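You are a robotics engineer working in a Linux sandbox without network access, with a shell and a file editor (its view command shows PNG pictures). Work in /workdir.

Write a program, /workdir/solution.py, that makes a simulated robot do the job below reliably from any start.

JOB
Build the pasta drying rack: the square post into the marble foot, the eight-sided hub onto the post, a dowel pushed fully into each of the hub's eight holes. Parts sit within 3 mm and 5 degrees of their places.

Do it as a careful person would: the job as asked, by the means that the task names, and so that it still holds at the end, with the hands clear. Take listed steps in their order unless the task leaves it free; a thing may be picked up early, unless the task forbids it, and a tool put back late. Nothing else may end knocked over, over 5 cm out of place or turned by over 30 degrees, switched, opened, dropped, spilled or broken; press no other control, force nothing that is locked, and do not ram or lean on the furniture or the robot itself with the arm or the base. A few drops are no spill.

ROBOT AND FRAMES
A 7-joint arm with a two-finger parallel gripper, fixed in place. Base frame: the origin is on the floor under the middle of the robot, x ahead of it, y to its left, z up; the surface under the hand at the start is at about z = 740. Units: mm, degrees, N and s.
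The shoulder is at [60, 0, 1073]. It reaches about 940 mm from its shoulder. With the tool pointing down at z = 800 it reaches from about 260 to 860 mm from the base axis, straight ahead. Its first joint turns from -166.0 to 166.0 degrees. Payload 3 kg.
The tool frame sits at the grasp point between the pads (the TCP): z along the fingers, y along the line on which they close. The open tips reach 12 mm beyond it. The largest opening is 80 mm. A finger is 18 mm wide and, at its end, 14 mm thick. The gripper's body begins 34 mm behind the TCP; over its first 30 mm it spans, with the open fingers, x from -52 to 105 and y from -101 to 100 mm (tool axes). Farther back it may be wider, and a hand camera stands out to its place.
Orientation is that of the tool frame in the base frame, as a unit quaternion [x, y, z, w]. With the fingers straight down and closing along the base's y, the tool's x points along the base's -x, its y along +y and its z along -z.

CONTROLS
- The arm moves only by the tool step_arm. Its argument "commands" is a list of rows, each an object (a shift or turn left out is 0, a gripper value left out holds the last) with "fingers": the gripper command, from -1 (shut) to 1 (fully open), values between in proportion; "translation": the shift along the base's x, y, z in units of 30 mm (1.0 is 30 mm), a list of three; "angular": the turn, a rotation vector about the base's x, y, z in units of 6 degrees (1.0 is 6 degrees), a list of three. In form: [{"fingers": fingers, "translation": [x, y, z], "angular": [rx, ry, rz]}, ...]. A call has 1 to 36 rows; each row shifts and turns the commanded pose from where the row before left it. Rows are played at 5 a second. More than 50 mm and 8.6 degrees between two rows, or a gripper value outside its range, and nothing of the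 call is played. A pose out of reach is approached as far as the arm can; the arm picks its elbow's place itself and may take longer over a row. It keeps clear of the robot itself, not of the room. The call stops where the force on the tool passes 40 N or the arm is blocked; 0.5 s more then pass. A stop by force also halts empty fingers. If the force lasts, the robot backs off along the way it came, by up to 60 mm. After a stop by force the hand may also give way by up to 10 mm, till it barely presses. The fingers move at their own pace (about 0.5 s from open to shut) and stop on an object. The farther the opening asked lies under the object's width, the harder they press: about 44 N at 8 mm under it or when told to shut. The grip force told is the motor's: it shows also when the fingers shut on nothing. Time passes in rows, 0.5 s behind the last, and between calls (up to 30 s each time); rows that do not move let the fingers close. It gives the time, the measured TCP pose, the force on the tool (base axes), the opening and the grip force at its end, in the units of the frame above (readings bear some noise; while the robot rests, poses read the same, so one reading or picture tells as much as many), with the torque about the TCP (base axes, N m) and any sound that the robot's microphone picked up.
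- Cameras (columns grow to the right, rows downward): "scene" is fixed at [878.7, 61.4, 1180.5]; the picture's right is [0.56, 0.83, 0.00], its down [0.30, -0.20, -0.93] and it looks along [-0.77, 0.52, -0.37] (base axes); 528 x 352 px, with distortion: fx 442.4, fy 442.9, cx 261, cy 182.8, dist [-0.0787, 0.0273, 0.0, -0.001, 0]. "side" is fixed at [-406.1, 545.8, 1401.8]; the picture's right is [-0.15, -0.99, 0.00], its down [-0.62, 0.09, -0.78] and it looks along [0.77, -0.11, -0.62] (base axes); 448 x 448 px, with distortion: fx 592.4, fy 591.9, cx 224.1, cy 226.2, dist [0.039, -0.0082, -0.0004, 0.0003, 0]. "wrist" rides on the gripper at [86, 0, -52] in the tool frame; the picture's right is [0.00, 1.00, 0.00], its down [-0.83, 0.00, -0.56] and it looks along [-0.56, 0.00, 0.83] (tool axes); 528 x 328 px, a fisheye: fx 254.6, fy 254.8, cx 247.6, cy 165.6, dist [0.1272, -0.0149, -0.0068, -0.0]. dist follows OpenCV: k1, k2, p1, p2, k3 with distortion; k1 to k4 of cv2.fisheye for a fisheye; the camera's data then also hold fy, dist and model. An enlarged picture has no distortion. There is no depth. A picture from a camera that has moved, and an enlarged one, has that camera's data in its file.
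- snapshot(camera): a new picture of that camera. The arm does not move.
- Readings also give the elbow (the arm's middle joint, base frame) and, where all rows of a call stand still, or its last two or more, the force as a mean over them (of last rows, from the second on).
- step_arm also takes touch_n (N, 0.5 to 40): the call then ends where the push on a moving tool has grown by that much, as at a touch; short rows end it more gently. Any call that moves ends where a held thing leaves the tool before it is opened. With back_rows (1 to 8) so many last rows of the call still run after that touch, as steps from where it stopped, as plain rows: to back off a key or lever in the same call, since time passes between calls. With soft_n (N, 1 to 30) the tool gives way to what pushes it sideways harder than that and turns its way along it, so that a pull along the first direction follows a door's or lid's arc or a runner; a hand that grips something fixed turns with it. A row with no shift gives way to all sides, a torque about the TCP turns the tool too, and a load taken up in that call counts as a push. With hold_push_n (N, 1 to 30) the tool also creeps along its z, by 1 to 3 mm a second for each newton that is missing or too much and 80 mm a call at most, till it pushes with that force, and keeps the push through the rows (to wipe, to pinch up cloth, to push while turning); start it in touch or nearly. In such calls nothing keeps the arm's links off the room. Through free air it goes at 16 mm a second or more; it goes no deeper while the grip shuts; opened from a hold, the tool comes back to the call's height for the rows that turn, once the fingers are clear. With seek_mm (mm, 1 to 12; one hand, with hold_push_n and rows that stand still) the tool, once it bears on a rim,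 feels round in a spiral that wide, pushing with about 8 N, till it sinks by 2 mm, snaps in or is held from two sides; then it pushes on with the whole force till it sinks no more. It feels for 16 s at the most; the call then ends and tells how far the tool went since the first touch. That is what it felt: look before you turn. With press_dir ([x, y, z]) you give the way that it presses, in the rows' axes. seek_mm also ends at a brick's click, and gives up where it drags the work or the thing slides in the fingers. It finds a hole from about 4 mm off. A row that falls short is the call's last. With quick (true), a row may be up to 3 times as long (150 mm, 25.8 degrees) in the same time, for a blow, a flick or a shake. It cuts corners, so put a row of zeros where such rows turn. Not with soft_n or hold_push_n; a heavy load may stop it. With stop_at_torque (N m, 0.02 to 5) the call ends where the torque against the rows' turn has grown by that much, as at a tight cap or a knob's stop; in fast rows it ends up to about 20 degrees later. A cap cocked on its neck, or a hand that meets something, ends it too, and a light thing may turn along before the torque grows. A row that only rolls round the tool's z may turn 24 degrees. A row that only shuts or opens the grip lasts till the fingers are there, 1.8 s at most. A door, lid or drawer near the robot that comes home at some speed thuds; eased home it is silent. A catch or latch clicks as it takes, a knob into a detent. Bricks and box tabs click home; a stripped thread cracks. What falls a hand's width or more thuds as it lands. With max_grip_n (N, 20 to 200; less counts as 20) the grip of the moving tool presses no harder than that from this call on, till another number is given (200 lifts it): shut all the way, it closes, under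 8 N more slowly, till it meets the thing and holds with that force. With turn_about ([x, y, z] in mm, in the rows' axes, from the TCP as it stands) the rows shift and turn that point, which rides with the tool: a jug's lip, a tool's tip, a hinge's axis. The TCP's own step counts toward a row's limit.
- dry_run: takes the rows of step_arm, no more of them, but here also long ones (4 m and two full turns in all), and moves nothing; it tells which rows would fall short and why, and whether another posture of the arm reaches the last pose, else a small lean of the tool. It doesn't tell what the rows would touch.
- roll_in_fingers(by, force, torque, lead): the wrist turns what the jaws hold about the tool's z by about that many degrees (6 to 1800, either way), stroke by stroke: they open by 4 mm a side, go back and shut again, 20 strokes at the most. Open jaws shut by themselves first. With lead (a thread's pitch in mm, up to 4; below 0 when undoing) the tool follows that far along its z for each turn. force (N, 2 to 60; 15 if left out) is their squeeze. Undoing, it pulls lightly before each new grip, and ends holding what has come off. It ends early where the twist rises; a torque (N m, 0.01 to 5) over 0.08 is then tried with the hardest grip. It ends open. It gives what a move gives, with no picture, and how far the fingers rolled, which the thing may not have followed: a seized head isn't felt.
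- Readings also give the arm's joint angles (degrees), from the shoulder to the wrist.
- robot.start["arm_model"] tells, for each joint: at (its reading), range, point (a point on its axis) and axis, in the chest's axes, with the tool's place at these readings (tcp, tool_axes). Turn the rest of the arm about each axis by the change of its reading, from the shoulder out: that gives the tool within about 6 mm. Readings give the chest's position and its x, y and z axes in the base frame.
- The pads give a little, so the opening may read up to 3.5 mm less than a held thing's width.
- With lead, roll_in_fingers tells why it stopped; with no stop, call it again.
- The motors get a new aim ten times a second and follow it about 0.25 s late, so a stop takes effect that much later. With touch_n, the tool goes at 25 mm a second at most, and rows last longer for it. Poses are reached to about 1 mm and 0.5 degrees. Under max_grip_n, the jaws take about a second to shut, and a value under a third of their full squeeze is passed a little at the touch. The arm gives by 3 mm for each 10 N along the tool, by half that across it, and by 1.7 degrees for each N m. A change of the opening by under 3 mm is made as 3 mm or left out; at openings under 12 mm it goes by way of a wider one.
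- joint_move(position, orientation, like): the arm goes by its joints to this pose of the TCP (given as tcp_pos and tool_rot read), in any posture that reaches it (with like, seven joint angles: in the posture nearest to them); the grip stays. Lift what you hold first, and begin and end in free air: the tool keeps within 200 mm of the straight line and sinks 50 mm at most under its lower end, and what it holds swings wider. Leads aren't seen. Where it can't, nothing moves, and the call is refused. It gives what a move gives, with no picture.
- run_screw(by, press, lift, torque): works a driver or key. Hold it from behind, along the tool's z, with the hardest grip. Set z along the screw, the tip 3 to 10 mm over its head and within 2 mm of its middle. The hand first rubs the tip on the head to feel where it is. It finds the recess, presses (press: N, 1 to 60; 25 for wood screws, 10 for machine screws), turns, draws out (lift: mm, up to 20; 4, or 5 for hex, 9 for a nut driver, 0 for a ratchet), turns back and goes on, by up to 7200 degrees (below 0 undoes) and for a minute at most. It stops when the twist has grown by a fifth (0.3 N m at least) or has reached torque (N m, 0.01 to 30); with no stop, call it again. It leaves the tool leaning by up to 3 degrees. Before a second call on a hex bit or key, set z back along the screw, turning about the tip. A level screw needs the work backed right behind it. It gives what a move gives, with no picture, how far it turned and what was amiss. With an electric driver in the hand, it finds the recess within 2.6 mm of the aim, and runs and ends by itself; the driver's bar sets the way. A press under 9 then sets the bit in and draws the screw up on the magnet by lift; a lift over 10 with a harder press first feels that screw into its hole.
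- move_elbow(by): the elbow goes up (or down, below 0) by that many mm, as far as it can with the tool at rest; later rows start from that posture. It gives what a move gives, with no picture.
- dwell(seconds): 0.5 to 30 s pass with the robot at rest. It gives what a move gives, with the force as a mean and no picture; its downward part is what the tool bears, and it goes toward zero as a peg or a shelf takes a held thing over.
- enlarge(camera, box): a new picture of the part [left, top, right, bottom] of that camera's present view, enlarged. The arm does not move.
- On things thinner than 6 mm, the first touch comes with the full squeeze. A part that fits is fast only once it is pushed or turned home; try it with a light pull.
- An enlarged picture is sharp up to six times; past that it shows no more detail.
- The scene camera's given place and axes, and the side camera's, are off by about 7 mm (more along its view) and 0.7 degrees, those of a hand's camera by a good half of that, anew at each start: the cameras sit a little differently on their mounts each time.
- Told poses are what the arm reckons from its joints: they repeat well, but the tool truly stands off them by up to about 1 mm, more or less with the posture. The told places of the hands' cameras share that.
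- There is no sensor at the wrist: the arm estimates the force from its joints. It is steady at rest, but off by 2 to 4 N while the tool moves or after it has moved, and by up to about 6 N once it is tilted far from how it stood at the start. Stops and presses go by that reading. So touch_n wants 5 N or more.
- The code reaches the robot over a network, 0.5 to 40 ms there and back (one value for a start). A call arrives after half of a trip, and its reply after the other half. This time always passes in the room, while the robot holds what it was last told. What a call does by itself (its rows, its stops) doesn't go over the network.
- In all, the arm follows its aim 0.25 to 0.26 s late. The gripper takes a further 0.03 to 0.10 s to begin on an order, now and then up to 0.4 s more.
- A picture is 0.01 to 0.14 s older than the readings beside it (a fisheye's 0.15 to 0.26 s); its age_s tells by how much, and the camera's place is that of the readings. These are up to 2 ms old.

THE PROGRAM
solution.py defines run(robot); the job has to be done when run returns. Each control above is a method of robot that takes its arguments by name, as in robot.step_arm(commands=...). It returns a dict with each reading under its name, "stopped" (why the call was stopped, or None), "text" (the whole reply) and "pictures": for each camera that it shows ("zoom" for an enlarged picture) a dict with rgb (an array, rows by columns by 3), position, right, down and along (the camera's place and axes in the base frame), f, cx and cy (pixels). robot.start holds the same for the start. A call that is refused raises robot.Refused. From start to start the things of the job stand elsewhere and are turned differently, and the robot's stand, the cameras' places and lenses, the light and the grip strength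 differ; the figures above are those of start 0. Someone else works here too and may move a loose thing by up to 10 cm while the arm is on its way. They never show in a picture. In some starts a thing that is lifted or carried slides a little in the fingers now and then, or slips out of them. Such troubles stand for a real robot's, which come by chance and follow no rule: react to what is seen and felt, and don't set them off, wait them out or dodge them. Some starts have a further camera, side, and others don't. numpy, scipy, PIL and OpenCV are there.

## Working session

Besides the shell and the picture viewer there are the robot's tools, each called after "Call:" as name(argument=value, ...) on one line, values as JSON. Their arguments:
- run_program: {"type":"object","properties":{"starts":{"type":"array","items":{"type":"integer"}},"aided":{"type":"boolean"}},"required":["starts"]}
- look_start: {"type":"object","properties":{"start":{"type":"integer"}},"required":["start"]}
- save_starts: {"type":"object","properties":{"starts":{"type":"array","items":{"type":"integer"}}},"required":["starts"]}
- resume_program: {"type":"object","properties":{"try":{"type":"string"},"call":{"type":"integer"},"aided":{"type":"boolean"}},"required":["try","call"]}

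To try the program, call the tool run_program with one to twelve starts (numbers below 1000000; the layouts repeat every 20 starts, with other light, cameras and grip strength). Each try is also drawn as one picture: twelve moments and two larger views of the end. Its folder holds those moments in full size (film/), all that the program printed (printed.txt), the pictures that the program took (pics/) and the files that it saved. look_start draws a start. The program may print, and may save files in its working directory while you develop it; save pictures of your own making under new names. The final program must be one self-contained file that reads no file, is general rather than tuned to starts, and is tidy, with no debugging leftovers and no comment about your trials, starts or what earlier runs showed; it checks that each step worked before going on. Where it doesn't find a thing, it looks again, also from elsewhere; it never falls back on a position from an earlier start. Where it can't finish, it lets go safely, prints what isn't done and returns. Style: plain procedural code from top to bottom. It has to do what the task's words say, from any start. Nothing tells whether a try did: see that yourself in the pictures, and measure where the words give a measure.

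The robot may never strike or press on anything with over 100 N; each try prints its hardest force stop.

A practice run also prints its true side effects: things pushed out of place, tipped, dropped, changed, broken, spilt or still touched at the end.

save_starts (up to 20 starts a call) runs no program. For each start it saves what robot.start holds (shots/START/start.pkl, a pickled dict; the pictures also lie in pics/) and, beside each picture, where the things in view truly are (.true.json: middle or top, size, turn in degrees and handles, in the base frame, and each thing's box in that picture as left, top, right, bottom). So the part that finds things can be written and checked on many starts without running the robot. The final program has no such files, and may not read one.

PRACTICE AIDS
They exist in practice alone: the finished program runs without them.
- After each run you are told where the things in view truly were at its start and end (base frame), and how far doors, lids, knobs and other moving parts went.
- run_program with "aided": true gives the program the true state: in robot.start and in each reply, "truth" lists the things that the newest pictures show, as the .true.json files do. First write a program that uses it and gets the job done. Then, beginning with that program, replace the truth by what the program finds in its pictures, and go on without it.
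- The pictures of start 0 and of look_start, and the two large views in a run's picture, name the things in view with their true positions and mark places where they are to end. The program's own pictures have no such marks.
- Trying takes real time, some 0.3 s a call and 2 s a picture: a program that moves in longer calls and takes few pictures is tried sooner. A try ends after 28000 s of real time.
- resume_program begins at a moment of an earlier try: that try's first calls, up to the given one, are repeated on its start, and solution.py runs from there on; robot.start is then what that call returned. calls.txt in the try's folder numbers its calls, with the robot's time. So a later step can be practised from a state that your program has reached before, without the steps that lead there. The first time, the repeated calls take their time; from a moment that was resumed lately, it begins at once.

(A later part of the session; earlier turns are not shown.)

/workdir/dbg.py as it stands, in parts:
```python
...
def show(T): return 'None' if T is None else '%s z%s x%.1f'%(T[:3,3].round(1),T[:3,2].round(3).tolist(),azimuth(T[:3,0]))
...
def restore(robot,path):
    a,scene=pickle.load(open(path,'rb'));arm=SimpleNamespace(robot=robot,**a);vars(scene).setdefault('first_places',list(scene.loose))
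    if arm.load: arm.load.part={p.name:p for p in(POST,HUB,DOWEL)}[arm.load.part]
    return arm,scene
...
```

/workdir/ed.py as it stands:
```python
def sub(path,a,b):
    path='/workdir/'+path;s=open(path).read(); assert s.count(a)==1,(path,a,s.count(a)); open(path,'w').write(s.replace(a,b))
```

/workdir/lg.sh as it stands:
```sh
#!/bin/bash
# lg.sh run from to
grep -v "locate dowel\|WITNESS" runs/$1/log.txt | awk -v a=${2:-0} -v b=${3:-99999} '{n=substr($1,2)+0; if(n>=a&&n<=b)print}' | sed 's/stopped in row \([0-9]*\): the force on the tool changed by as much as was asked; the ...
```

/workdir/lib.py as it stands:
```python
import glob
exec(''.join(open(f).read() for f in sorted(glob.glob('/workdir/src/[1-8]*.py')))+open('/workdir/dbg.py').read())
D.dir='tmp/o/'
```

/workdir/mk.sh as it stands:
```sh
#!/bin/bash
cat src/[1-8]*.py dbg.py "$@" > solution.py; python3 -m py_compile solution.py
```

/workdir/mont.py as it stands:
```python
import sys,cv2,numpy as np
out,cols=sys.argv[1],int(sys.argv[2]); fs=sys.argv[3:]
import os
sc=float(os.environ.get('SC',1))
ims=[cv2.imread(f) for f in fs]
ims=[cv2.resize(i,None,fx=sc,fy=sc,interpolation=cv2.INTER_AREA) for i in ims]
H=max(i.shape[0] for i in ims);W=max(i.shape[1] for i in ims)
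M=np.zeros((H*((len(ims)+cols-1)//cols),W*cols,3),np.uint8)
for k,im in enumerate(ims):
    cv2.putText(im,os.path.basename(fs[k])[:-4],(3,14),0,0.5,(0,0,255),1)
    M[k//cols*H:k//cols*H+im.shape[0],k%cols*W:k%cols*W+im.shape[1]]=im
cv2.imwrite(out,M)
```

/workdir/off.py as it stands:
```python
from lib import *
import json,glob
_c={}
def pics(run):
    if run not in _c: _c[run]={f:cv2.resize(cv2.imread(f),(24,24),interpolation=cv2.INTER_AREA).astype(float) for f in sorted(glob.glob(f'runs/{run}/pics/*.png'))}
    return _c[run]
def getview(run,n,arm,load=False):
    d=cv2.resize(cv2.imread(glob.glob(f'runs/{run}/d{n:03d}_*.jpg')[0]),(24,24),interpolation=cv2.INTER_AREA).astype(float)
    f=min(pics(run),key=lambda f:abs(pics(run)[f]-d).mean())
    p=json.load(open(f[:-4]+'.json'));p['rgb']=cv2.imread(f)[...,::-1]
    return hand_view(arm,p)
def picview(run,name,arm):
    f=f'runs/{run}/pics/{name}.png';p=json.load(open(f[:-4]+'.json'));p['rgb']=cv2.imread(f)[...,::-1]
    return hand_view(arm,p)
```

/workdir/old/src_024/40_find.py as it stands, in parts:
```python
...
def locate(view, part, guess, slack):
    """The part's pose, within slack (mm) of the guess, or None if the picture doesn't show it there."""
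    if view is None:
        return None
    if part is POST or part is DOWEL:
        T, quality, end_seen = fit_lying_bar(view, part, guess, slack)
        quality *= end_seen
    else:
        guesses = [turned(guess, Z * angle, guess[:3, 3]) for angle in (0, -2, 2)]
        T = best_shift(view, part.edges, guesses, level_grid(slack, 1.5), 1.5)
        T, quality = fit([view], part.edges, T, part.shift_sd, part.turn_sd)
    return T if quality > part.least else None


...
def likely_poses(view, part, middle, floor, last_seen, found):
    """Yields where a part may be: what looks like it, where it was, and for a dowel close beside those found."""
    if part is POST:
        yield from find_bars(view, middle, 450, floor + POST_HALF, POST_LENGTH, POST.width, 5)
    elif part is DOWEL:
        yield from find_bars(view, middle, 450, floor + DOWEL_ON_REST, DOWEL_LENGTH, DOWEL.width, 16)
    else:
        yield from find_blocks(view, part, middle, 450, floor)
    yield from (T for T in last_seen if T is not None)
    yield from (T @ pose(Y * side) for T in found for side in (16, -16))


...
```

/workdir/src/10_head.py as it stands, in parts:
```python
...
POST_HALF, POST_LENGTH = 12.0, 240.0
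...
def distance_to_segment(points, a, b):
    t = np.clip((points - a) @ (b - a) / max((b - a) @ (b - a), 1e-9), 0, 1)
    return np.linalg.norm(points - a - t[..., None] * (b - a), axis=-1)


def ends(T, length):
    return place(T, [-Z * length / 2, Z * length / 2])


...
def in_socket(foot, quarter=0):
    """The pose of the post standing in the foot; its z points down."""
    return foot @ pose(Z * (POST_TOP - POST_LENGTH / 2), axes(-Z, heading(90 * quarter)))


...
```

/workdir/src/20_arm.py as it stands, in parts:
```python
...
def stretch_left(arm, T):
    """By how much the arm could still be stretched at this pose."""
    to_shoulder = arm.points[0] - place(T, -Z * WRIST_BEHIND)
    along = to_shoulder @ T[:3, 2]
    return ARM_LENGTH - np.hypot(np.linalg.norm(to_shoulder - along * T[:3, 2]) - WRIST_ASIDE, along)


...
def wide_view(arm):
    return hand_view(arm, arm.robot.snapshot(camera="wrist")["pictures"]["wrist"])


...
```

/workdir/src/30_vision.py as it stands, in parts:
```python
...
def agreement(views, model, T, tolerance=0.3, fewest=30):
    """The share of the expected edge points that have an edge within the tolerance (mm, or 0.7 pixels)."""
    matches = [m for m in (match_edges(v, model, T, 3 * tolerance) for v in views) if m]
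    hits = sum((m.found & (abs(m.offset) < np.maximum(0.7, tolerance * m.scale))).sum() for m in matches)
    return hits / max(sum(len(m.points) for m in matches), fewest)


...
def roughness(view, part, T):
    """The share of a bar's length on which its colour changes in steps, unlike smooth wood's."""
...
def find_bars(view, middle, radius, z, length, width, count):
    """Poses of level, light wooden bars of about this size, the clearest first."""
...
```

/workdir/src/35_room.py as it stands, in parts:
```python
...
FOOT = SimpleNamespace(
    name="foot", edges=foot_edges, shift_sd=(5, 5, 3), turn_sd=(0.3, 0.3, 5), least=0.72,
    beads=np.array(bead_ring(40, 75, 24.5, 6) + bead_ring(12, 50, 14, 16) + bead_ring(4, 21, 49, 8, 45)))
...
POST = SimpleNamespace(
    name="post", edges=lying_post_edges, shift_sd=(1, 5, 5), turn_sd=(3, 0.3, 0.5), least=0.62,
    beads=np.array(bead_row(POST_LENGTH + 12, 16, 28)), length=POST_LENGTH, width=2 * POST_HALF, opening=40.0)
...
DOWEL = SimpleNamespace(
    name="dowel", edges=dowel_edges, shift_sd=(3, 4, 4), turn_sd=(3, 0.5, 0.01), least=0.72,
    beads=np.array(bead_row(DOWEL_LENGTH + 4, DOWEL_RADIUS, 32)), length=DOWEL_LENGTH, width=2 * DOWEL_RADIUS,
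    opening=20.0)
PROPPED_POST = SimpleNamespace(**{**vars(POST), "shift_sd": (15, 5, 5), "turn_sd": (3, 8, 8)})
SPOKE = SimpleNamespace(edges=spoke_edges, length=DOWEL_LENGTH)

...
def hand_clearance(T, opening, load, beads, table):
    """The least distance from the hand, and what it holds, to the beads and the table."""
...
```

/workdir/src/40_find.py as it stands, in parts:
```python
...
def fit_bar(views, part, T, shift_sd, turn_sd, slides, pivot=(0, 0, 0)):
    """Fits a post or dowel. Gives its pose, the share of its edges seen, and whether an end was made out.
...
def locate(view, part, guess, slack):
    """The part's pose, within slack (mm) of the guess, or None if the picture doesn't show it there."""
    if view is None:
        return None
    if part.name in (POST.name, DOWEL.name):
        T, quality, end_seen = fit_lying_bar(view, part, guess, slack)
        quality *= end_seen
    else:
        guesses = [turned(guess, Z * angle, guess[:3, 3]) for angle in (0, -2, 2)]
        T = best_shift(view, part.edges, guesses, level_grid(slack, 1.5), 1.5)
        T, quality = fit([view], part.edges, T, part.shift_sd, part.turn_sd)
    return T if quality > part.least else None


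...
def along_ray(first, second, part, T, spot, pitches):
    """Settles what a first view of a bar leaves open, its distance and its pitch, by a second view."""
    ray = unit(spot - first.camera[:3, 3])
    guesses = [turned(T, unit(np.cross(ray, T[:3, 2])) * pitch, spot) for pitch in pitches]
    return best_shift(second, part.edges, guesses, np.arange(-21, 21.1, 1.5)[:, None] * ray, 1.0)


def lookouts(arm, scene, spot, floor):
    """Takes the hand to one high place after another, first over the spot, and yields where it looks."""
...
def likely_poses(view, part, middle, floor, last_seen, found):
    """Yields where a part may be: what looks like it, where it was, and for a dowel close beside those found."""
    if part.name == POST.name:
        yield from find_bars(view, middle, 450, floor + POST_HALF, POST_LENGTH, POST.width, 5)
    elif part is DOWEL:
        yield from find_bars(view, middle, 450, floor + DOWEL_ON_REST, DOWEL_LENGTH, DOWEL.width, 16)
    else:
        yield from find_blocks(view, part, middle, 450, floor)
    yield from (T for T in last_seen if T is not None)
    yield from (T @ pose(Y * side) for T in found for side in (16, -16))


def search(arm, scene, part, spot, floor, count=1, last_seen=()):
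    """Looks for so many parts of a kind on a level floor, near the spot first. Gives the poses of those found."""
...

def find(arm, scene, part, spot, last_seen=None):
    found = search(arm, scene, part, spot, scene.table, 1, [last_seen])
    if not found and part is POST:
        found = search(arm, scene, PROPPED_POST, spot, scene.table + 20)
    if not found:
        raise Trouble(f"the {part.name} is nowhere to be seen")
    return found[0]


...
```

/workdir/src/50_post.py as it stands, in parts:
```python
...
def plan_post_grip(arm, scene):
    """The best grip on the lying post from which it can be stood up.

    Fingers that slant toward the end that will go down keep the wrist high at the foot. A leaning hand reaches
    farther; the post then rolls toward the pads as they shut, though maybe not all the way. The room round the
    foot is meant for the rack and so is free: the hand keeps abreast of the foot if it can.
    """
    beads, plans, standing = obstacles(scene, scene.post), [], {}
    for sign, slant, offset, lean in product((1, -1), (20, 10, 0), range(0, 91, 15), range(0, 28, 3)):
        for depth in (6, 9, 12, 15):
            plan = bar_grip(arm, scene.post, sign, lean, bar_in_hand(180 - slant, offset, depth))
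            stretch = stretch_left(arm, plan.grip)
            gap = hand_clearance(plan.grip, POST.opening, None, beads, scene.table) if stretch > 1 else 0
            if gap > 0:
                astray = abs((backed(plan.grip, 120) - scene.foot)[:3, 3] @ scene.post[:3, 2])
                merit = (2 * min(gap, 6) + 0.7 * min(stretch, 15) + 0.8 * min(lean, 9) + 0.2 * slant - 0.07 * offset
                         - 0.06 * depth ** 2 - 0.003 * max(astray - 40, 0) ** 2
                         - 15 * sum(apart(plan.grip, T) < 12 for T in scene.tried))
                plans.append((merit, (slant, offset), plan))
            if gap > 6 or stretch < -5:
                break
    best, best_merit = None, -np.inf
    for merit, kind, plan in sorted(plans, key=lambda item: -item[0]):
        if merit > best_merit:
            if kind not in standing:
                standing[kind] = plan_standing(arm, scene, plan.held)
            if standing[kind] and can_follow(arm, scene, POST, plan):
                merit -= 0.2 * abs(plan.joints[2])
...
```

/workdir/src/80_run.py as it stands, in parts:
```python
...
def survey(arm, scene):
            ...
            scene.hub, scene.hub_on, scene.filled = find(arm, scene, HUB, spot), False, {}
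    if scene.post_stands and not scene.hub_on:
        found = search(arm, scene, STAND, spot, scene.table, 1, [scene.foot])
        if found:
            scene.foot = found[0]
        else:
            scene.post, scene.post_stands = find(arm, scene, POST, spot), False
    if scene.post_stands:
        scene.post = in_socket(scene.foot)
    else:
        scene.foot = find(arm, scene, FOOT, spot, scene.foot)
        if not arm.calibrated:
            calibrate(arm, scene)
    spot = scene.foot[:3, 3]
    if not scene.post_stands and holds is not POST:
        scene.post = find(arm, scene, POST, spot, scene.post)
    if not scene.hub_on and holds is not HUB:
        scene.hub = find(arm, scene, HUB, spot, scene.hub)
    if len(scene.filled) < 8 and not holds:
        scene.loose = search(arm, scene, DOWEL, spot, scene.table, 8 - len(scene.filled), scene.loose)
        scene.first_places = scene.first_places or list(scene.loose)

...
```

Call:
resume_program(try="024_start20", call=80, aided=true)

```text
start 20: the program ran to its end; ended at 378 s after 376 calls; force stops 0; side effects: none; picture: runs/025_start20/film.png
truly, at the start (base frame, mm): marble foot middle [235.0, 616.0, 767.0], turned -130.0 degrees; square post middle [430.0, 653.0, 752.0], turned -49.0 degrees; eight-sided hub middle [97.0, 537.0, 779.0], turned 43.0 degrees; dowel middle [260.0, 375.0, 758.0], turned 38.0 degrees; dowel middle [287.0, 395.0, 758.0], turned 38.0 degrees; dowel middle [313.0, 416.0, 758.0], turned 38.0 degrees; dowel middle [340.0, 437.0, 758.0], turned 38.0 degrees; dowel middle [367.0, 458.0, 758.0], turned 38.0 degrees; dowel middle [394.0, 478.0, 758.0], turned 38.0 degrees; dowel middle [421.0, 499.0, 758.0], turned 38.0 degrees; dowel middle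 [448.0, 520.0, 758.0], turned 38.0 degrees; dowel rest middle [354.0, 448.0, 749.0], turned -52.0 degrees; brown mailer right inner wall middle [61.0, 695.0, 741.0], turned to 0.0 degrees (shut 90.0, open 0.0); brown mailer right front ear middle [-50.0, 684.0, 741.0], turned to -0.0 degrees (shut 90.0, open 0.0); brown mailer right wall top middle [38.0, 717.0, 741.0], turned to 0.0 degrees (shut 90.0, open 0.0); brown mailer right outer wall middle [16.0, 740.0, 741.0], turned to -0.0 degrees (shut 90.0, open 0.0)
truly, at the end (base frame, mm): marble foot middle [235.0, 616.0, 767.0], turned -130.0 degrees; square post middle [355.0, 607.0, 780.0], turned 28.0 degrees; eight-sided hub middle [97.0, 537.0, 779.0], turned 43.0 degrees; dowel middle [260.0, 375.0, 758.0], turned 38.0 degrees; dowel middle [287.0, 396.0, 758.0], turned 38.0 degrees; dowel middle [314.0, 416.0, 758.0], turned 38.0 degrees; dowel middle [341.0, 437.0, 758.0], turned 38.0 degrees; dowel middle [368.0, 458.0, 758.0], turned 38.0 degrees; dowel middle [394.0, 479.0, 758.0], turned 38.0 degrees; dowel middle [422.0, 500.0, 758.0], turned -142.0 degrees; dowel middle [450.0, 521.0, 758.0], turned -142.0 degrees; dowel rest middle [355.0, 448.0, 749.0], turned -52.0 degrees
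truly, parts that move: brown mailer right inner wall turns from 90 (shut) to 0 (open) degrees: 0 at the start, 0 to 0 on the way, 0 at the end; brown mailer right front ear turns from 90 (shut) to 0 (open) degrees: -0 at the start, -0 to -0 on the way, -0 at the end; brown mailer right wall top turns from 90 (shut) to 0 (open) degrees: 0 at the start, 0 to 0 on the way, 0 at the end; brown mailer right outer wall turns from 90 (shut) to 0 (open) degrees: -0 at the start, -0 to -0 on the way, -0 at the end; brown mailer right back ear turns from 90 (shut) to 0 (open) degrees: 0 at the start, 0 to 0 on the way, 0 at the end; brown mailer right lid wing turns from 90 (shut) to 0 (open) degrees: 0 at the start, 0 to 0 on the way, 0 at the end
Trouble: the post isn't where it was.
Trouble: the post isn't where it was.
Trouble: the post isn't where it was.
Trouble: the post isn't where it was.
Trouble: the post isn't where it was.
Trouble: the post isn't where it was.
Not done: the post isn't in the foot; the hub isn't on the post; no dowel in 8 of the holes.
```

```bash
cd /workdir; W=220 ./lg.sh 025_start20 80 200 | grep -v "jump\|locate post None" | head -30
```

```text
[80 0s] == survey cpu 0
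[86 103s]   locate foot [234.7 616.1 739.4] z[-0.0, -0.0, 1.0] x50.4 moved [ 0.7 -1.8  3.8] q 0.87 d001 TRUE  foot [235.0, 616.0, 767.0] yaw -130.0 tilt 0
[134 136s]   locate post [351.2 609.3 762.4] z[-0.765, 0.64, 0.076] x-105.9 moved [12.5 -2.9 -9.2] q 0.63 d028 TRUE  post [350.0, 605.0, 780.0] yaw 13.0 tilt 92
[136 136s]   locate hub [ 96.  537.5 738.6] z[-0.002, 0.001, 1.0] x-2.2 moved [ 0.8 -1.3  0.6] q 0.93 d029 TRUE d hub [97.0, 537.0, 779.0] yaw 43.0 tilt 0
[166 142s] == pick_post cpu 12
[166 142s]   plan grip [350.2 608.9 768.3] z[0.175, 0.055, -0.983] x138.5 held [0. 0. 6.] z[-0.985, 0.0, 0.174] x180.0 q [ 85.  27. -17. 123.  -2.  24. 113.] merit 3
[174 163s] !! TROUBLE the post isn't where it was ['build', 'pick_post', 'close_in'] q -0.30 d057 d058
[174 163s] == survey cpu 13
[180 177s]   locate foot [234.4 616.3 739.3] z[0.0, -0.0, 1.0] x50.4 moved [ 0.6 -1.3  3.3] q 0.91 d059 TRUE  foot [235.0, 616.0, 767.0] yaw -130.0 tilt 0
[187 177s]   locate post [351.3 609.9 760.5] z[-0.765, 0.64, 0.076] x-106.1 moved [ 0.1  0.6 -2. ] q 0.86 d065 TRUE  post [350.0, 605.0, 780.0] yaw 13.0 tilt 92
[189 177s]   locate hub [ 95.7 537.5 738.4] z[-0.001, 0.001, 1.0] x-2.2 moved [ 0.7 -1.3  0.5] q 0.94 d066 TRUE d hub [97.0, 537.0, 779.0] yaw 43.0 tilt 0
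```

```bash
cd /workdir; grep -n "best_shift(" src/*.py | cut -c1-150; ls runs/025_start20/pics | grep wrist.png | head -12 | tr '\n' ' '; echo; ls runs/024_start32/pics | grep wrist.png | head -12 | tr '\n' ' '; grep -h "TRUE  post" runs/024_start32/log.txt | tail -1 | cut -c1-200; ls runs/024_start32/state*
```

```text
src/30_vision.py:299:def best_shift(view, model, guesses, shifts, step):
src/30_vision.py:379:        T = best_shift(view, part.edges, guesses, level_grid(15, 2.5), 2.5)
src/40_find.py:21:    T = best_shift(view, part.edges, guesses, np.arange(-slack, slack + 0.1)[:, None] * level(guess[:3, 1]), 1.0)
src/40_find.py:35:        T = best_shift(view, part.edges, guesses, level_grid(slack, 1.5), 1.5)
src/40_find.py:56:    return best_shift(second, part.edges, guesses, np.arange(-21, 21.1, 1.5)[:, None] * ray, 1.0)
src/60_hub.py:12:    T = best_shift(view, hub_edges, swings, level_grid(6, 1.5) @ arm.tcp[:3, [0, 2, 1]].T, 1.0)
src/60_hub.py:54:    T = best_shift(views[0], post_edges, [scene.post], level_grid(9, 1.5), 1.0)
src/70_dowels.py:229:        T = best_shift(views[0], spoke_edges, swings, np.zeros((1, 3)), 1.0)
101_wrist.png 103_wrist.png 110_wrist.png 121_wrist.png 130_wrist.png 139_wrist.png 152_wrist.png 156_wrist.png 158_wrist.png 161_wrist.png 189_wrist.png 207_wrist.png 
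000_wrist.png 005_wrist.png 037_wrist.png 039_wrist.png 041_wrist.png 086_wrist.png 092_wrist.png 099_wrist.png 109_wrist.png 116_wrist.png 125_wrist.png 135_wrist.png [63 79s]   in hand post tip [-119.75   -0.27   14.56] change [-0.   -0.27  0.53] turn [-0.04 -0.03  0.01] op 23.8 q -0.96 d026 d027 roll 9 [372.9 750.  790.8] z[-0.773, 0.635, -0.0] x-129.5 TRUE  post
runs/024_start32/state_0000_survey.pkl
runs/024_start32/state_0047_pick_post.pkl
runs/024_start32/state_0066_survey.pkl
runs/024_start32/state_0111_survey.pkl
runs/024_start32/state_0154_survey.pkl
runs/024_start32/state_0200_survey.pkl
runs/024_start32/state_0242_survey.pkl
runs/024_start32/state_0283_let_go.pkl
```

```bash
cd /workdir; cat > t25.py <<'E'
from off import *
import sys,time
def go(run,state,idx,true):
    arm,scene=restore(None,f'runs/{run}/{state}');arm.load=None;arm.opening=0
    names=sorted((os.path.basename(f)[:-4] for f in glob.glob(f'runs/{run}/pics/*_wrist.png')),key=lambda n:int(n.split('_')[0]))
    views=[picview(run,names[i],arm) for i in idx];spot=scene.foot[:3,3]
    print(run,[v.camera[:3,3].round().tolist() for v in views],true)
    for first in views:
        for guess in find_bars(first, spot, 450, scene.table + 35, POST_LENGTH, POST.width, 3):
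            t0=time.time()
            across = np.cross(guess[:3, 2], guess[:3, 3] - first.camera[:3, 3])
            second = max(views, key=lambda view: abs(across @ (view.camera - first.camera)[:3, 3]))
            T = along_ray(first, second, POST, guess, guess[:3, 3], range(-21, 22, 3))
            T,q,e=fit_bar(views, POST, T, 6, (3, 4, 6), (-50, 50))
            print('  ',guess[:3,3].round(),show(T),'q %.2f'%agreement(views,POST.edges,T),'%.2f'%q,e,'rough %.2f'%roughness(first,POST,T),'%.1fs'%(time.time()-t0))
go('024_start20','state_0080_survey.pkl',range(8,13),'350,605,780 yaw 13')
go('024_start32','state_0066_survey.pkl',range(5,11),'268,664,807')
E
python3 t25.py
```

```text
024_start20 [[414.0, 528.0, 1238.0], [35.0, 635.0, 1237.0], [186.0, 447.0, 1237.0], [535.0, 323.0, 1237.0], [-179.0, 523.0, 1238.0]] 350,605,780 yaw 13
   [329. 623. 775.] [350.2 605.6 776.7] z[-0.761, 0.649, 0.025] x14.2 q 0.79 0.79 True rough 0.00 0.2s
   [391. 421. 775.] [374.5 412.2 799.6] z[0.809, 0.564, -0.167] x86.8 q 0.32 0.34 True rough 0.13 0.2s
   [309. 477. 775.] [323.8 488.9 744.5] z[0.722, 0.592, -0.358] x35.6 q 0.36 0.36 True rough 0.19 0.2s
   [353. 605. 775.] [350.2 605.6 776.6] z[-0.761, 0.649, 0.025] x14.5 q 0.80 0.80 True rough 0.00 0.2s
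   [357. 417. 775.] [379.8 423.6 764. ] z[0.724, 0.68, 0.114] x-141.2 q 0.42 0.43 True rough 0.50 0.2s
   [297. 487. 775.] [324.5 496.6 757.6] z[0.763, 0.643, 0.066] x-104.9 q 0.39 0.40 True rough 0.38 0.2s
   [407. 549. 775.] [443.9 526.1 755.2] z[-0.742, 0.641, 0.195] x-40.2 q 0.36 0.37 True rough 0.00 0.2s
   [365. 407. 775.] [373.9 404.1 753.9] z[0.674, 0.649, 0.353] x-144.5 q 0.40 0.41 True rough 0.20 0.2s
   [305. 479. 775.] [329.5 490.4 753.4] z[0.787, 0.616, 0.012] x130.7 q 0.45 0.46 True rough 0.28 0.2s
   [317. 635. 775.] [350.2 605.6 776.7] z[-0.761, 0.649, 0.025] x14.0 q 0.80 0.80 True rough 0.01 0.2s
   [381. 399. 775.] [388.7 394.9 791.5] z[0.772, 0.628, -0.1] x60.4 q 0.29 0.30 True rough 0.26 0.2s
   [323. 473. 775.] [346.  492.  775.8] z[0.64, 0.702, -0.311] x43.9 q 0.39 0.40 True rough 0.11 0.2s
   [351. 605. 775.] [350.3 605.6 776.6] z[-0.761, 0.649, 0.025] x14.3 q 0.80 0.80 True rough 0.00 0.2s
   [279. 477. 775.] [321.7 499.2 762.4] z[0.789, 0.614, -0.004] x-49.6 q 0.47 0.47 True rough 0.44 0.2s
   [347. 411. 775.] [374.9 414.6 761.2] z[0.795, 0.606, 0.002] x128.3 q 0.47 0.48 True rough 0.41 0.2s
024_start32 [[261.0, 655.0, 1235.0], [454.0, 561.0, 1236.0], [47.0, 685.0, 1236.0], [213.0, 492.0, 1236.0], [584.0, 338.0, 1236.0], [-182.0, 578.0, 1235.0]] 268,664,807
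   [274. 657. 776.] [259.5 665.8 778.8] z[-0.791, 0.611, 0.035] x44.4 q 0.36 0.40 True rough 0.00 0.3s
   [348. 519. 776.] [341.6 499.4 750.8] z[0.798, 0.603, 0.0] x127.1 q 0.46 0.47 True rough 0.04 0.2s
   [358. 567. 776.] [353.2 569.8 800. ] z[-0.613, 0.79, 0.018] x20.9 q 0.34 0.41 False rough 0.01 0.3s
   [262. 663. 776.] [264.3 660.1 780.6] z[-0.738, 0.671, -0.069] x63.8 q 0.34 0.38 True rough 0.01 0.3s
   [356. 513. 776.] [344.3 503.6 792.6] z[0.742, 0.567, -0.357] x25.5 q 0.34 0.38 True rough 0.21 0.3s
   [426. 449. 776.] [393.7 429.9 794.3] z[0.809, 0.586, -0.033] x110.0 q 0.39 0.42 True rough 0.23 0.3s
   [292. 651. 776.] [294.8 649.8 766.6] z[-0.822, 0.56, 0.108] x27.4 q 0.35 0.38 False rough 0.00 0.3s
   [418. 531. 776.] [421.  527.9 773.1] z[-0.535, 0.823, -0.192] x117.7 q 0.27 0.30 False rough 0.00 0.3s
   [374. 433. 776.] [370.1 406.  752.7] z[0.64, 0.733, 0.23] x-156.4 q 0.36 0.39 True rough 0.39 0.3s
   [280. 667. 776.] [267.4 664.9 804. ] z[-0.775, 0.632, -0.016] x146.7 q 0.78 0.82 True rough 0.00 0.3s
   [406. 547. 776.] [413.1 546.8 757.4] z[-0.629, 0.777, 0.034] x-116.5 q 0.30 0.32 True rough 0.00 0.3s
   [382. 421. 776.] [400.6 425.7 752.8] z[0.823, 0.47, -0.318] x39.6 q 0.39 0.41 True rough 0.09 0.3s
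   [260. 675. 776.] [269.1 663.  773.9] z[-0.75, 0.66, -0.049] x60.9 q 0.40 0.44 True rough 0.03 0.3s
   [420. 429. 776.] [405.  413.9 795.5] z[0.781, 0.619, -0.09] x-22.6 q 0.32 0.36 True rough 0.12 0.3s
   [364. 503. 776.] [353.6 507.9 760.2] z[0.645, 0.705, -0.295] x52.4 q 0.34 0.39 True rough 0.09 0.3s
   [286. 675. 776.] [274.1 669.7 792.9] z[-0.721, 0.686, -0.096] x152.9 q 0.42 0.47 True rough 0.01 0.3s
   [298. 495. 776.] [336.5 507.1 756.3] z[0.819, 0.57, -0.06] x7.1 q 0.42 0.44 True rough 0.39 0.3s
   [362. 427. 776.] [366.5 409.1 755.9] z[0.581, 0.762, 0.285] x-136.4 q 0.38 0.41 True rough 0.58 0.3s
```

```bash
cd /workdir; python3 - <<'E'
from ed import sub
sub('src/35_room.py','''PROPPED_POST = SimpleNamespace(**{**vars(POST), "shift_sd": (15, 5, 5), "turn_sd": (3, 8, 8)})
''','')
sub('src/40_find.py','''    if part.name in (POST.name, DOWEL.name):''','''    if part is POST or part is DOWEL:''')
sub('src/40_find.py','''    if part.name == POST.name:
        yield from''','''    if part is POST:
        yield from''')
sub('src/40_find.py','''        found = search(arm, scene, PROPPED_POST, spot, scene.table + 20)
''','''        found = search_propped_post(arm, scene, spot)
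''')
sub('src/40_find.py','''def find(arm''','''def search_propped_post(arm, scene, spot):
    """Looks from several places for a post that has come to lie on other things. Gives a list of its pose, or none."""
    views, fits = [wide_view(arm) for _ in lookouts(arm, scene, spot, scene.table)], []
    for first, height in product(views, (25, 55)):
        for T in find_bars(first, spot, 450, scene.table + height, POST_LENGTH, POST.width, 2):
            across = np.cross(T[:3, 2], (T - first.camera)[:3, 3])
            second = max(views, key=lambda view: abs(across @ (view.camera - first.camera)[:3, 3]))
            T = along_ray(first, second, POST, T, T[:3, 3], range(-21, 22, 3))
            fits.append(fit_bar(views, POST, T, 6, (3, 4, 6), (-50, 50)))
    return [T for T, quality, end_seen in sorted(fits, key=lambda result: -result[1]) if quality > 0.6 and end_seen][:1]


def find(arm''')
sub('src/80_run.py','''        scene.post = in_socket(scene.foot)
    else:
        scene.foot''','''        scene.post = in_socket(scene.foot)
    elif arm.calibrated and not holds:
        # A fallen post may hide the foot, which is measured again anyway before it gets the post.
        scene.foot = (search(arm, scene, FOOT, spot, scene.table, 1, [scene.foot]) + [scene.foot])[0]
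    else:
        scene.foot''')
E
cat > exp8.py <<'E'
_mh=mount_hub
def pick_hub(arm,scene): raise SystemExit
E
./mk.sh exp8.py; cat resume.txt
```

```text
024_start20/state_0080_survey.pkl
```

Call:
resume_program(try="024_start20", call=80, aided=true)

```text
start 20: the program ran to its end; ended at 516 s after 533 calls; force stops 0; side effects: none; picture: runs/026_start20/film.png
truly, at the start (base frame, mm): marble foot middle [235.0, 616.0, 767.0], turned -130.0 degrees; square post middle [430.0, 653.0, 752.0], turned -49.0 degrees; eight-sided hub middle [97.0, 537.0, 779.0], turned 43.0 degrees; dowel middle [260.0, 375.0, 758.0], turned 38.0 degrees; dowel middle [287.0, 395.0, 758.0], turned 38.0 degrees; dowel middle [313.0, 416.0, 758.0], turned 38.0 degrees; dowel middle [340.0, 437.0, 758.0], turned 38.0 degrees; dowel middle [367.0, 458.0, 758.0], turned 38.0 degrees; dowel middle [394.0, 478.0, 758.0], turned 38.0 degrees; dowel middle [421.0, 499.0, 758.0], turned 38.0 degrees; dowel middle [448.0, 520.0, 758.0], turned 38.0 degrees; dowel rest middle [354.0, 448.0, 749.0], turned -52.0 degrees; brown mailer right inner wall middle [61.0, 695.0, 741.0], turned to 0.0 degrees (shut 90.0, open 0.0); brown mailer right front ear middle [-50.0, 684.0, 741.0], turned to -0.0 degrees (shut 90.0, open 0.0); brown mailer right wall top middle [38.0, 717.0, 741.0], turned to 0.0 degrees (shut 90.0, open 0.0); brown mailer right outer wall middle [16.0, 740.0, 741.0], turned to -0.0 degrees (shut 90.0, open 0.0)
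truly, at the end (base frame, mm): marble foot middle [235.0, 616.0, 767.0], turned -130.0 degrees; square post middle [363.0, 615.0, 765.0], turned 36.0 degrees; eight-sided hub middle [97.0, 537.0, 779.0], turned 43.0 degrees; dowel middle [260.0, 375.0, 758.0], turned 38.0 degrees; dowel middle [287.0, 396.0, 758.0], turned 38.0 degrees; dowel middle [314.0, 416.0, 758.0], turned 38.0 degrees; dowel middle [341.0, 437.0, 758.0], turned 38.0 degrees; dowel middle [368.0, 458.0, 758.0], turned 38.0 degrees; dowel middle [395.0, 479.0, 758.0], turned 38.0 degrees; dowel middle [422.0, 500.0, 758.0], turned -142.0 degrees; dowel middle [449.0, 520.0, 758.0], turned 37.0 degrees
truly, parts that move: brown mailer right inner wall turns from 90 (shut) to 0 (open) degrees: 0 at the start, 0 to 0 on the way, 0 at the end; brown mailer right front ear turns from 90 (shut) to 0 (open) degrees: -0 at the start, -0 to -0 on the way, -0 at the end; brown mailer right wall top turns from 90 (shut) to 0 (open) degrees: 0 at the start, 0 to 0 on the way, 0 at the end; brown mailer right outer wall turns from 90 (shut) to 0 (open) degrees: -0 at the start, -0 to -0 on the way, -0 at the end; brown mailer right back ear turns from 90 (shut) to 0 (open) degrees: 0 at the start, 0 to 0 on the way, 0 at the end
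Trouble: the foot isn't where it was.
Trouble: the foot is nowhere to be seen.
Trouble: the foot is nowhere to be seen.
Trouble: the post isn't where it was.
Trouble: the post is nowhere to be seen.
Trouble: the post is nowhere to be seen.
Not done: the post isn't in the foot; the hub isn't on the post; no dowel in 8 of the holes.
```

```bash
cd /workdir; W=220 ./lg.sh 026_start20 80 300 | grep -v "jump\|locate post None" | head -30;  echo 024_start32/state_0066_survey.pkl > resume.txt
```

```text
[80 0s] == survey cpu 0
[86 103s]   locate foot [234.6 616.2 739.6] z[0.0, -0.0, 1.0] x50.2 moved [ 0.5 -1.6  3.9] q 0.86 d001 TRUE  foot [235.0, 616.0, 767.0] yaw -130.0 tilt 0
[155 173s]   locate hub [ 96.4 537.3 739.1] z[-0.002, 0.001, 1.0] x-2.2 moved [ 0.9 -1.4  0.8] q 0.93 d029 TRUE d hub [97.0, 537.0, 779.0] yaw 43.0 tilt 0
[189 179s] == pick_post cpu 24
[189 179s]   plan grip [347.2 605.2 782.6] z[0.427, 0.019, -0.904] x133.4 held [0. 0. 6.] z[-0.94, 0.0, 0.342] x180.0 q [  63.   25.    7.  122.  -52.   34. -203.] merit 5
[197 193s]   close_in [351.4 604.  779.6] z[-0.763, 0.646, 0.036] x2.3 moved [ 1.6 -1.4  2.4] q 0.98 d061 d062 TRUE  post [350.0, 605.0, 780.0] yaw 13.0 tilt 92
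[202 201s]   grasped post miss [0.17 0.04 0.33] [ 0.08 -0.02 -0.3 ] op 24.0 F [ 0.23 -0.34  1.14] q [  61.   43.    6.  102.  -51.   34. -208.]
[205 204s]   in hand post tip [-116.18    0.63   48.96] change [-3.65  0.63  1.57] turn [-0.24  1.14  0.18] op 24.0 q 0.94 d063 d064 roll -18 [355.  602.  821.4] z[0.764, -0.643, -0.059] x-119.9 TRUE  post [350.0, 605.0,
[207 208s] == stand_post cpu 25
[213 218s]   locate foot None  q 0.00 d065 TRUE  foot [235.0, 616.0, 767.0] yaw -130.0 tilt 0
[213 218s] !! TROUBLE the foot isn't where it was ['build', 'stand_post', 'look_at_socket', 'measure'] q 0.00 d066
[213 218s] == survey cpu 25
[216 221s]   locate foot None  q 0.32 d067 TRUE dowel [450.0, 521.0, 758.0] yaw 38.0 tilt 90
[225 230s]   locate foot None  q 0.25 d068 TRUE dowel [423.0, 500.0, 758.0] yaw -142.0 tilt 90
[237 246s] !! TROUBLE the foot is nowhere to be seen ['_run_code', 'first_survey', 'survey', 'find'] q 0.25 d070
[237 246s] == survey cpu 27
[244 255s]   locate foot None  q 0.30 d071 TRUE dowel [450.0, 521.0, 758.0] yaw 38.0 tilt 90
[253 265s]   locate foot None  q 0.40 d072 TRUE dowel [395.0, 479.0, 758.0] yaw 38.0 tilt 90
[265 283s] !! TROUBLE the foot is nowhere to be seen ['_run_code', 'first_survey', 'survey', 'find'] q 0.40 d074
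[265 283s] == let_go cpu 29
[275 306s] == survey cpu 29
[278 309s]   locate foot [234.8 616.1 739.8] z[0.0, -0.0, 1.0] x50.4 moved [ 0.7 -1.4  3.8] q 0.84 d075 TRUE  foot [235.0, 616.0, 767.0] yaw -130.0 tilt 0
[287 312s]   locate post [342.8 620.5 753.9] z[-0.742, 0.671, 0.002] x-76.1 moved [10.1 -7.5  2.3] q 0.64 d081 TRUE  post [353.0, 609.0, 780.0] yaw 28.0 tilt 92
[290 315s]   locate hub [ 96.1 537.5 739.3] z[-0.001, 0.001, 1.0] x-2.2 moved [ 1.1 -1.4  1.1] q 0.94 d082 TRUE d hub [97.0, 537.0, 779.0] yaw 43.0 tilt 0
```

Call:
resume_program(try="024_start32", call=66, aided=true)

```text
start 32: the program ran to its end; ended at 269 s after 173 calls; force stops 0; side effects: none; picture: runs/027_start32/film.png
truly, at the start (base frame, mm): marble foot middle [261.0, 665.0, 767.0], turned -153.0 degrees; square post middle [373.0, 750.0, 752.0], turned -36.0 degrees; eight-sided hub middle [179.0, 508.0, 779.0], turned 120.0 degrees; dowel middle [278.0, 393.0, 758.0], turned 37.0 degrees; dowel middle [305.0, 413.0, 758.0], turned 37.0 degrees; dowel middle [332.0, 433.0, 758.0], turned 37.0 degrees; dowel middle [360.0, 454.0, 758.0], turned 37.0 degrees; dowel middle [387.0, 474.0, 758.0], turned 37.0 degrees; dowel middle [414.0, 494.0, 758.0], turned 37.0 degrees; dowel middle [442.0, 514.0, 758.0], turned 37.0 degrees; dowel middle [469.0, 535.0, 758.0], turned 37.0 degrees; dowel rest middle [374.0, 464.0, 749.0], turned -53.0 degrees
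truly, at the end (base frame, mm): marble foot middle [261.0, 665.0, 767.0], turned -153.0 degrees; square post middle [261.0, 665.0, 866.0], turned 27.0 degrees; eight-sided hub middle [179.0, 508.0, 779.0], turned 120.0 degrees; dowel middle [278.0, 393.0, 758.0], turned 37.0 degrees; dowel middle [305.0, 413.0, 758.0], turned 37.0 degrees; dowel middle [332.0, 433.0, 758.0], turned 37.0 degrees; dowel middle [360.0, 454.0, 758.0], turned 37.0 degrees; dowel middle [387.0, 474.0, 758.0], turned 37.0 degrees; dowel middle [414.0, 494.0, 758.0], turned 37.0 degrees; dowel middle [442.0, 514.0, 758.0], turned 37.0 degrees; dowel middle [469.0, 535.0, 758.0], turned 37.0 degrees; dowel rest middle [374.0, 464.0, 749.0], turned -53.0 degrees; brown mailer right inner wall middle [96.0, 730.0, 741.0], turned to 0.0 degrees (shut 90.0, open 0.0); spice box middle [244.0, 859.0, 749.0], turned -45.0 degrees; brown mailer right wall top middle [73.0, 753.0, 741.0], turned to 0.0 degrees (shut 90.0, open 0.0); brown mailer right outer wall middle [51.0, 776.0, 741.0], turned to -0.0 degrees (shut 90.0, open 0.0)
truly, parts that move: brown mailer right inner wall turns from 90 (shut) to 0 (open) degrees: 0 at the start, 0 to 0 on the way, 0 at the end; brown mailer right wall top turns from 90 (shut) to 0 (open) degrees: 0 at the start, 0 to 0 on the way, 0 at the end; brown mailer right outer wall turns from 90 (shut) to 0 (open) degrees: -0 at the start, -0 to -0 on the way, -0 at the end; brown mailer right back ear turns from 90 (shut) to 0 (open) degrees: 0 at the start, 0 to 0 on the way, 0 at the end; brown mailer right front ear turns from 90 (shut) to 0 (open) degrees: -0 at the start, -0 to -0 on the way, -0 at the end; brown mailer right lid wing turns from 90 (shut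) to 0 (open) degrees: 0 at the start, 0 to 0 on the way, 0 at the end
```

```bash
cd /workdir; W=220 ./lg.sh 027_start32 66 400 | grep -v "jump\|locate post None\|locate foot None" | head -30; rm resume.txt
```

```text
[66 0s] == survey cpu 0
[183 197s]   locate hub [178.3 506.8 738.5] z[-0.004, -0.003, 1.0] x30.0 moved [ 1.5 -1.4  0.6] q 0.95 d049 TRUE d hub [179.0, 508.0, 779.0] yaw 120.0 tilt 0
[198 197s] == pick_post cpu 25
[198 197s]   plan grip [289.8 643.6 811.4] z[0.12, 0.419, -0.9] x-35.1 held [-29.5   0.   11.2] z[-0.985, 0.0, 0.174] x180.0 q [ 71.  20.   2. 135.   2.  -1. -72.] merit 23
[206 216s]   close_in [265.8 665.6 806.9] z[-0.775, 0.632, 0.003] x3.3 moved [-1.5  0.5  1. ] q 0.93 d064 d065 TRUE  post [268.0, 664.0, 807.0] yaw -129.0 tilt 90
[211 224s]   grasped post miss [-0.07 -0.72  0.85] [ 0.13  0.21 -0.05] op 24.0 F [-1.2   0.69  2.22] q [ 64.  40.   6. 113.  -3.   3. -72.]
[214 226s]   in hand post tip [-149.73   -0.24   -6.9 ] change [ -1.91  -0.24 -40.56] turn [ -0.02 -15.06   0.03] op 24.0 q -0.95 d066 d067 roll 24 [264.4 662.6 854.3] z[-0.81, 0.534, 0.244] x-94.1 TRUE  post [266.0, 662
[216 226s]   in hand post tip [-149.73   -0.26   -6.92] change [ 0.   -0.02 -0.02] turn [-0.   -0.01  0.  ] op 24.0 q -0.95 d068 d069 roll 24 [264.4 662.6 854.3] z[-0.81, 0.533, 0.244] x-94.0 TRUE  post [266.0, 662.0, 85
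[218 231s] == stand_post cpu 26
[224 243s]   locate foot [260.4 664.6 738.8] z[0.001, 0.001, 1.0] x26.9 moved [ 0.6 -0.1 -1.7] q 0.94 d070 TRUE  foot [261.0, 665.0, 767.0] yaw -153.0 tilt 0
[228 247s]   in hand post tip [-149.69   -0.12   -7.37] change [ 0.04  0.13 -0.45] turn [ 0.   -0.2  -0.06] op 24.0 q -0.99 d071 d072 roll 24 [260.9 665.2 937.9] z[0.006, 0.003, -1.0] x-63.0 TRUE  post [261.0, 665.0, 939
[234 262s]   pressed 13.2 20 [260.5 665.  864.6] z[-0.005, 0.002, -1.0] x-63.0 [-2.57  1.18 11.94]
[236 265s]   seat True left -0.3 F [-1.13  3.63 -0.53]
[239 268s]   locate foot with the post [259.8 663.9 739.6] z[0.0, 0.003, 1.0] x26.7 moved [-0.6 -0.7  0.7] q 0.71 d073 TRUE  foot [261.0, 665.0, 767.0] yaw -153.0 tilt 0
[239 268s] == pick_hub cpu 27
```

```bash
cd /workdir; R=runs/026_start20; W=220 ./lg.sh 026_start20 205 240 | grep "jump\|STOP"; ls $R/pics | sort -n | sed -n '/wrist.png/p' | tr '\n' ' '; ls $R | grep "^d06[3-9]"
```

```text
[210 215s]    jump [ 267.  477. 1140.] like [  63.  -21.    1.  142. -126.   15.  -48.] got [  63.  -21.    1.  142. -126.   15.  -48.]
[221 228s]    jump [  39.  520. 1156.] like [  92.  -20.   -0.  135.   -0.   39. -180.] got [  93.  -20.   -0.  135.   -1.   39. -179.]
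[228 234s]    jump [ 170.  392. 1156.] like [  74.  -42.   -0.  152.   -0.   44. -180.] got [  76.  -42.   -1.  152.   -1.   45. -179.]
[231 238s]    jump [ 487.  292. 1156.] like [  34.  -20.   -0.  136.   -0.   39. -180.] got [  34.  -20.    0.  136.   -0.   40. -180.]
[234 241s]    jump [ 199.  498. 1156.] like [  74.  -20.    0.  136.   -0.   39. -180.] got [  74.  -20.    0.  136.   -0.   39. -180.]
[235 242s]    jump [  20.  515. 1156.] like [  94.  -20.    0.  136.   -0.   39. -180.] got [  94.  -21.    1.  136.    0.   39. -180.]
[235 242s] !! TROUBLE the arm can't swing there (it found no way there; nothing moved) ['find', 'search', 'lookouts', 'visit', 'travel', 'jump', 'jump', 'jump'] q 0.25 d069
[240 252s]    jump [ 201.  501. 1156.] like [  74.  -20.   -0.  135.   -0.   39. -180.] got [  74.  -20.    0.  135.    0.   39. -180.]
102_wrist.png 104_wrist.png 112_wrist.png 121_wrist.png 131_wrist.png 140_wrist.png 153_wrist.png 157_wrist.png 160_wrist.png 164_wrist.png 169_wrist.png 172_wrist.png 180_wrist.png 185_wrist.png 187_wrist.png 216_wrist.png 250_wrist.png 254_wrist.png 260_wrist.png 267_wrist.png 270_wrist.png 277_wrist.png 284_wrist.png 287_wrist.png 294_wrist.png 300_wrist.png 303_wrist.png 311_wrist.png 324_wrist.png 326_wrist.png 334_wrist.png 337_wrist.png 339_wrist.png 367_wrist.png 390_wrist.png 416_wrist.png 439_wrist.png 467_wrist.png 493_wrist.png 495_wrist.png 503_wrist.png 513_wrist.png 524_wrist.png 533_wrist.png 546_wrist.png 552_wrist.png 554_wrist.png 558_wrist.png 562_wrist.png 565_wrist.png 573_wrist.png 577_wrist.png 579_wrist.png 587_wrist.png 598_wrist.png 608_wrist.png 617_wrist.png 630_wrist.png 636_wrist.png 638_wrist.png 642_wrist.png 646_wrist.png 649_wrist.png 656_wrist.png d063_held.jpg
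d064_held.jpg
d065_foot.jpg
d066_trouble.jpg
d067_foot.jpg
d068_foot.jpg
d069_trouble.jpg
```

```bash
cd /workdir; R=runs/026_start20; SC=0.6 python3 mont.py tmp/m.png 3 $R/d065*.jpg $R/pics/250_wrist.png $R/pics/254_wrist.png $R/pics/260_wrist.png $R/pics/267_wrist.png $R/pics/270_wrist.png
```

```text
(no output)
```

View /workdir/tmp/m.png

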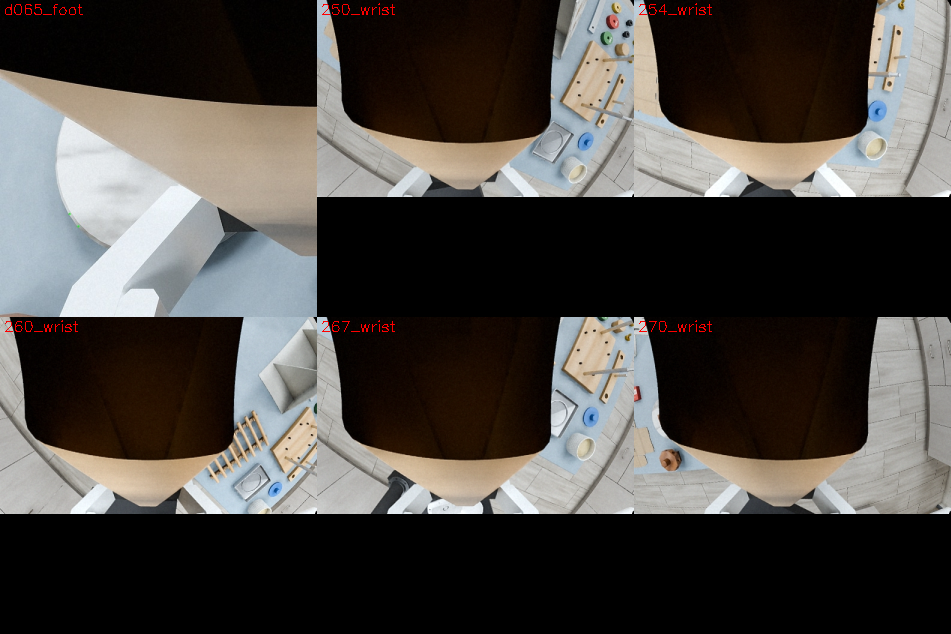

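```bash
cd /workdir; python3 - <<'E'
from ed import sub
sub('src/50_post.py','''            stretch = stretch_left(arm, plan.grip)
            gap = hand_clearance(plan.grip, POST.opening, None, beads, scene.table) if stretch > 1 else 0
''','''            stretch = stretch_left(arm, plan.grip)
            if stretch < -5 or distance_to_segment(arm.mount[:3, 3], *ends(plan.held, POST_LENGTH)) < 38:
                break
            gap = hand_clearance(plan.grip, POST.opening, None, beads, scene.table) if stretch > 1 else 0
''')
sub('src/50_post.py','''            if gap > 6 or stretch < -5:''','''            if gap > 6:''')
sub('src/50_post.py','''    """The best grip on the lying post from which it can be stood up.
''','''    """The best grip on the lying post from which it can be stood up, and in which it doesn't blind the camera.
''')
E
python3 t7.py | sed 's/ q \[.*stand/ stand/' | cut -c1-150 | sed -n '1p;5p;8p;9p;17p'; python3 t7.py | grep -c "lean"
```

```text
0 lean 6 tilt 0 len 165 depth 9 tail +1 v 333 stretch 51 own 5.5 up 46 59 card 64 9 5 stand [ 36.  28.  21. 113.  88.  79.  41.] dir 67 93 5.2s
4 lean 0 tilt 20 len 183 depth 8 tail +1 v 354 stretch 44 own 6.1 up 53 41 card 135 71 58 stand [ 39.  27.  14. 100.  64.  80.  55.] dir 82 108 2.1s
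7 lean 3 tilt 10 len 137 depth 9 tail +1 v 321 stretch 17 own 5.7 up 48 46 card 76 14 11 stand [ 32.  30.  23. 108.  85.  66.  44.] dir 62 90 1.7s
8 lean 3 tilt 10 len 152 depth 9 tail +1 v 352 stretch 138 own 5.7 up 51 35 card 89 30 17 stand [ 27.  21.  14. 118.  71.  87.  41.] dir 81 67 1.3s
16 lean 3 tilt 10 len 137 depth 9 tail +1 v 340 stretch 53 own 5.7 up 58 61 card 82 15 8 stand [ 38.  34.  16. 101.  67.  86.  47.] dir 84 67 3.4s
20
```

```bash
cd /workdir; python3 - <<'E'
from ed import sub
sub('src/40_find.py','''    found = search(arm, scene, part, spot, scene.table, 1, [last_seen])
    if not found and part is POST:
        found = search_propped_post(arm, scene, spot)
    if not found:''','''    found = search_fallen_post(arm, scene, spot) if part is POST and scene.tried else []
    found = found or search(arm, scene, part, spot, scene.table, 1, [last_seen])
    if not found:''')
sub('src/40_find.py','''def search_propped_post(arm, scene, spot):
    """Looks from several places for a post that has come to lie on other things. Gives a list of its pose, or none."""''','''def search_fallen_post(arm, scene, spot):
    """Like search, but from several places at once, for a post that may have come to lie on other things."""''')
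E
./mk.sh; echo 'dict(post=1,hub=1,dowel=0,h=(30,120),max=dict(post=1,hub=1))' > drops.txt
```

```text
(no output)
```

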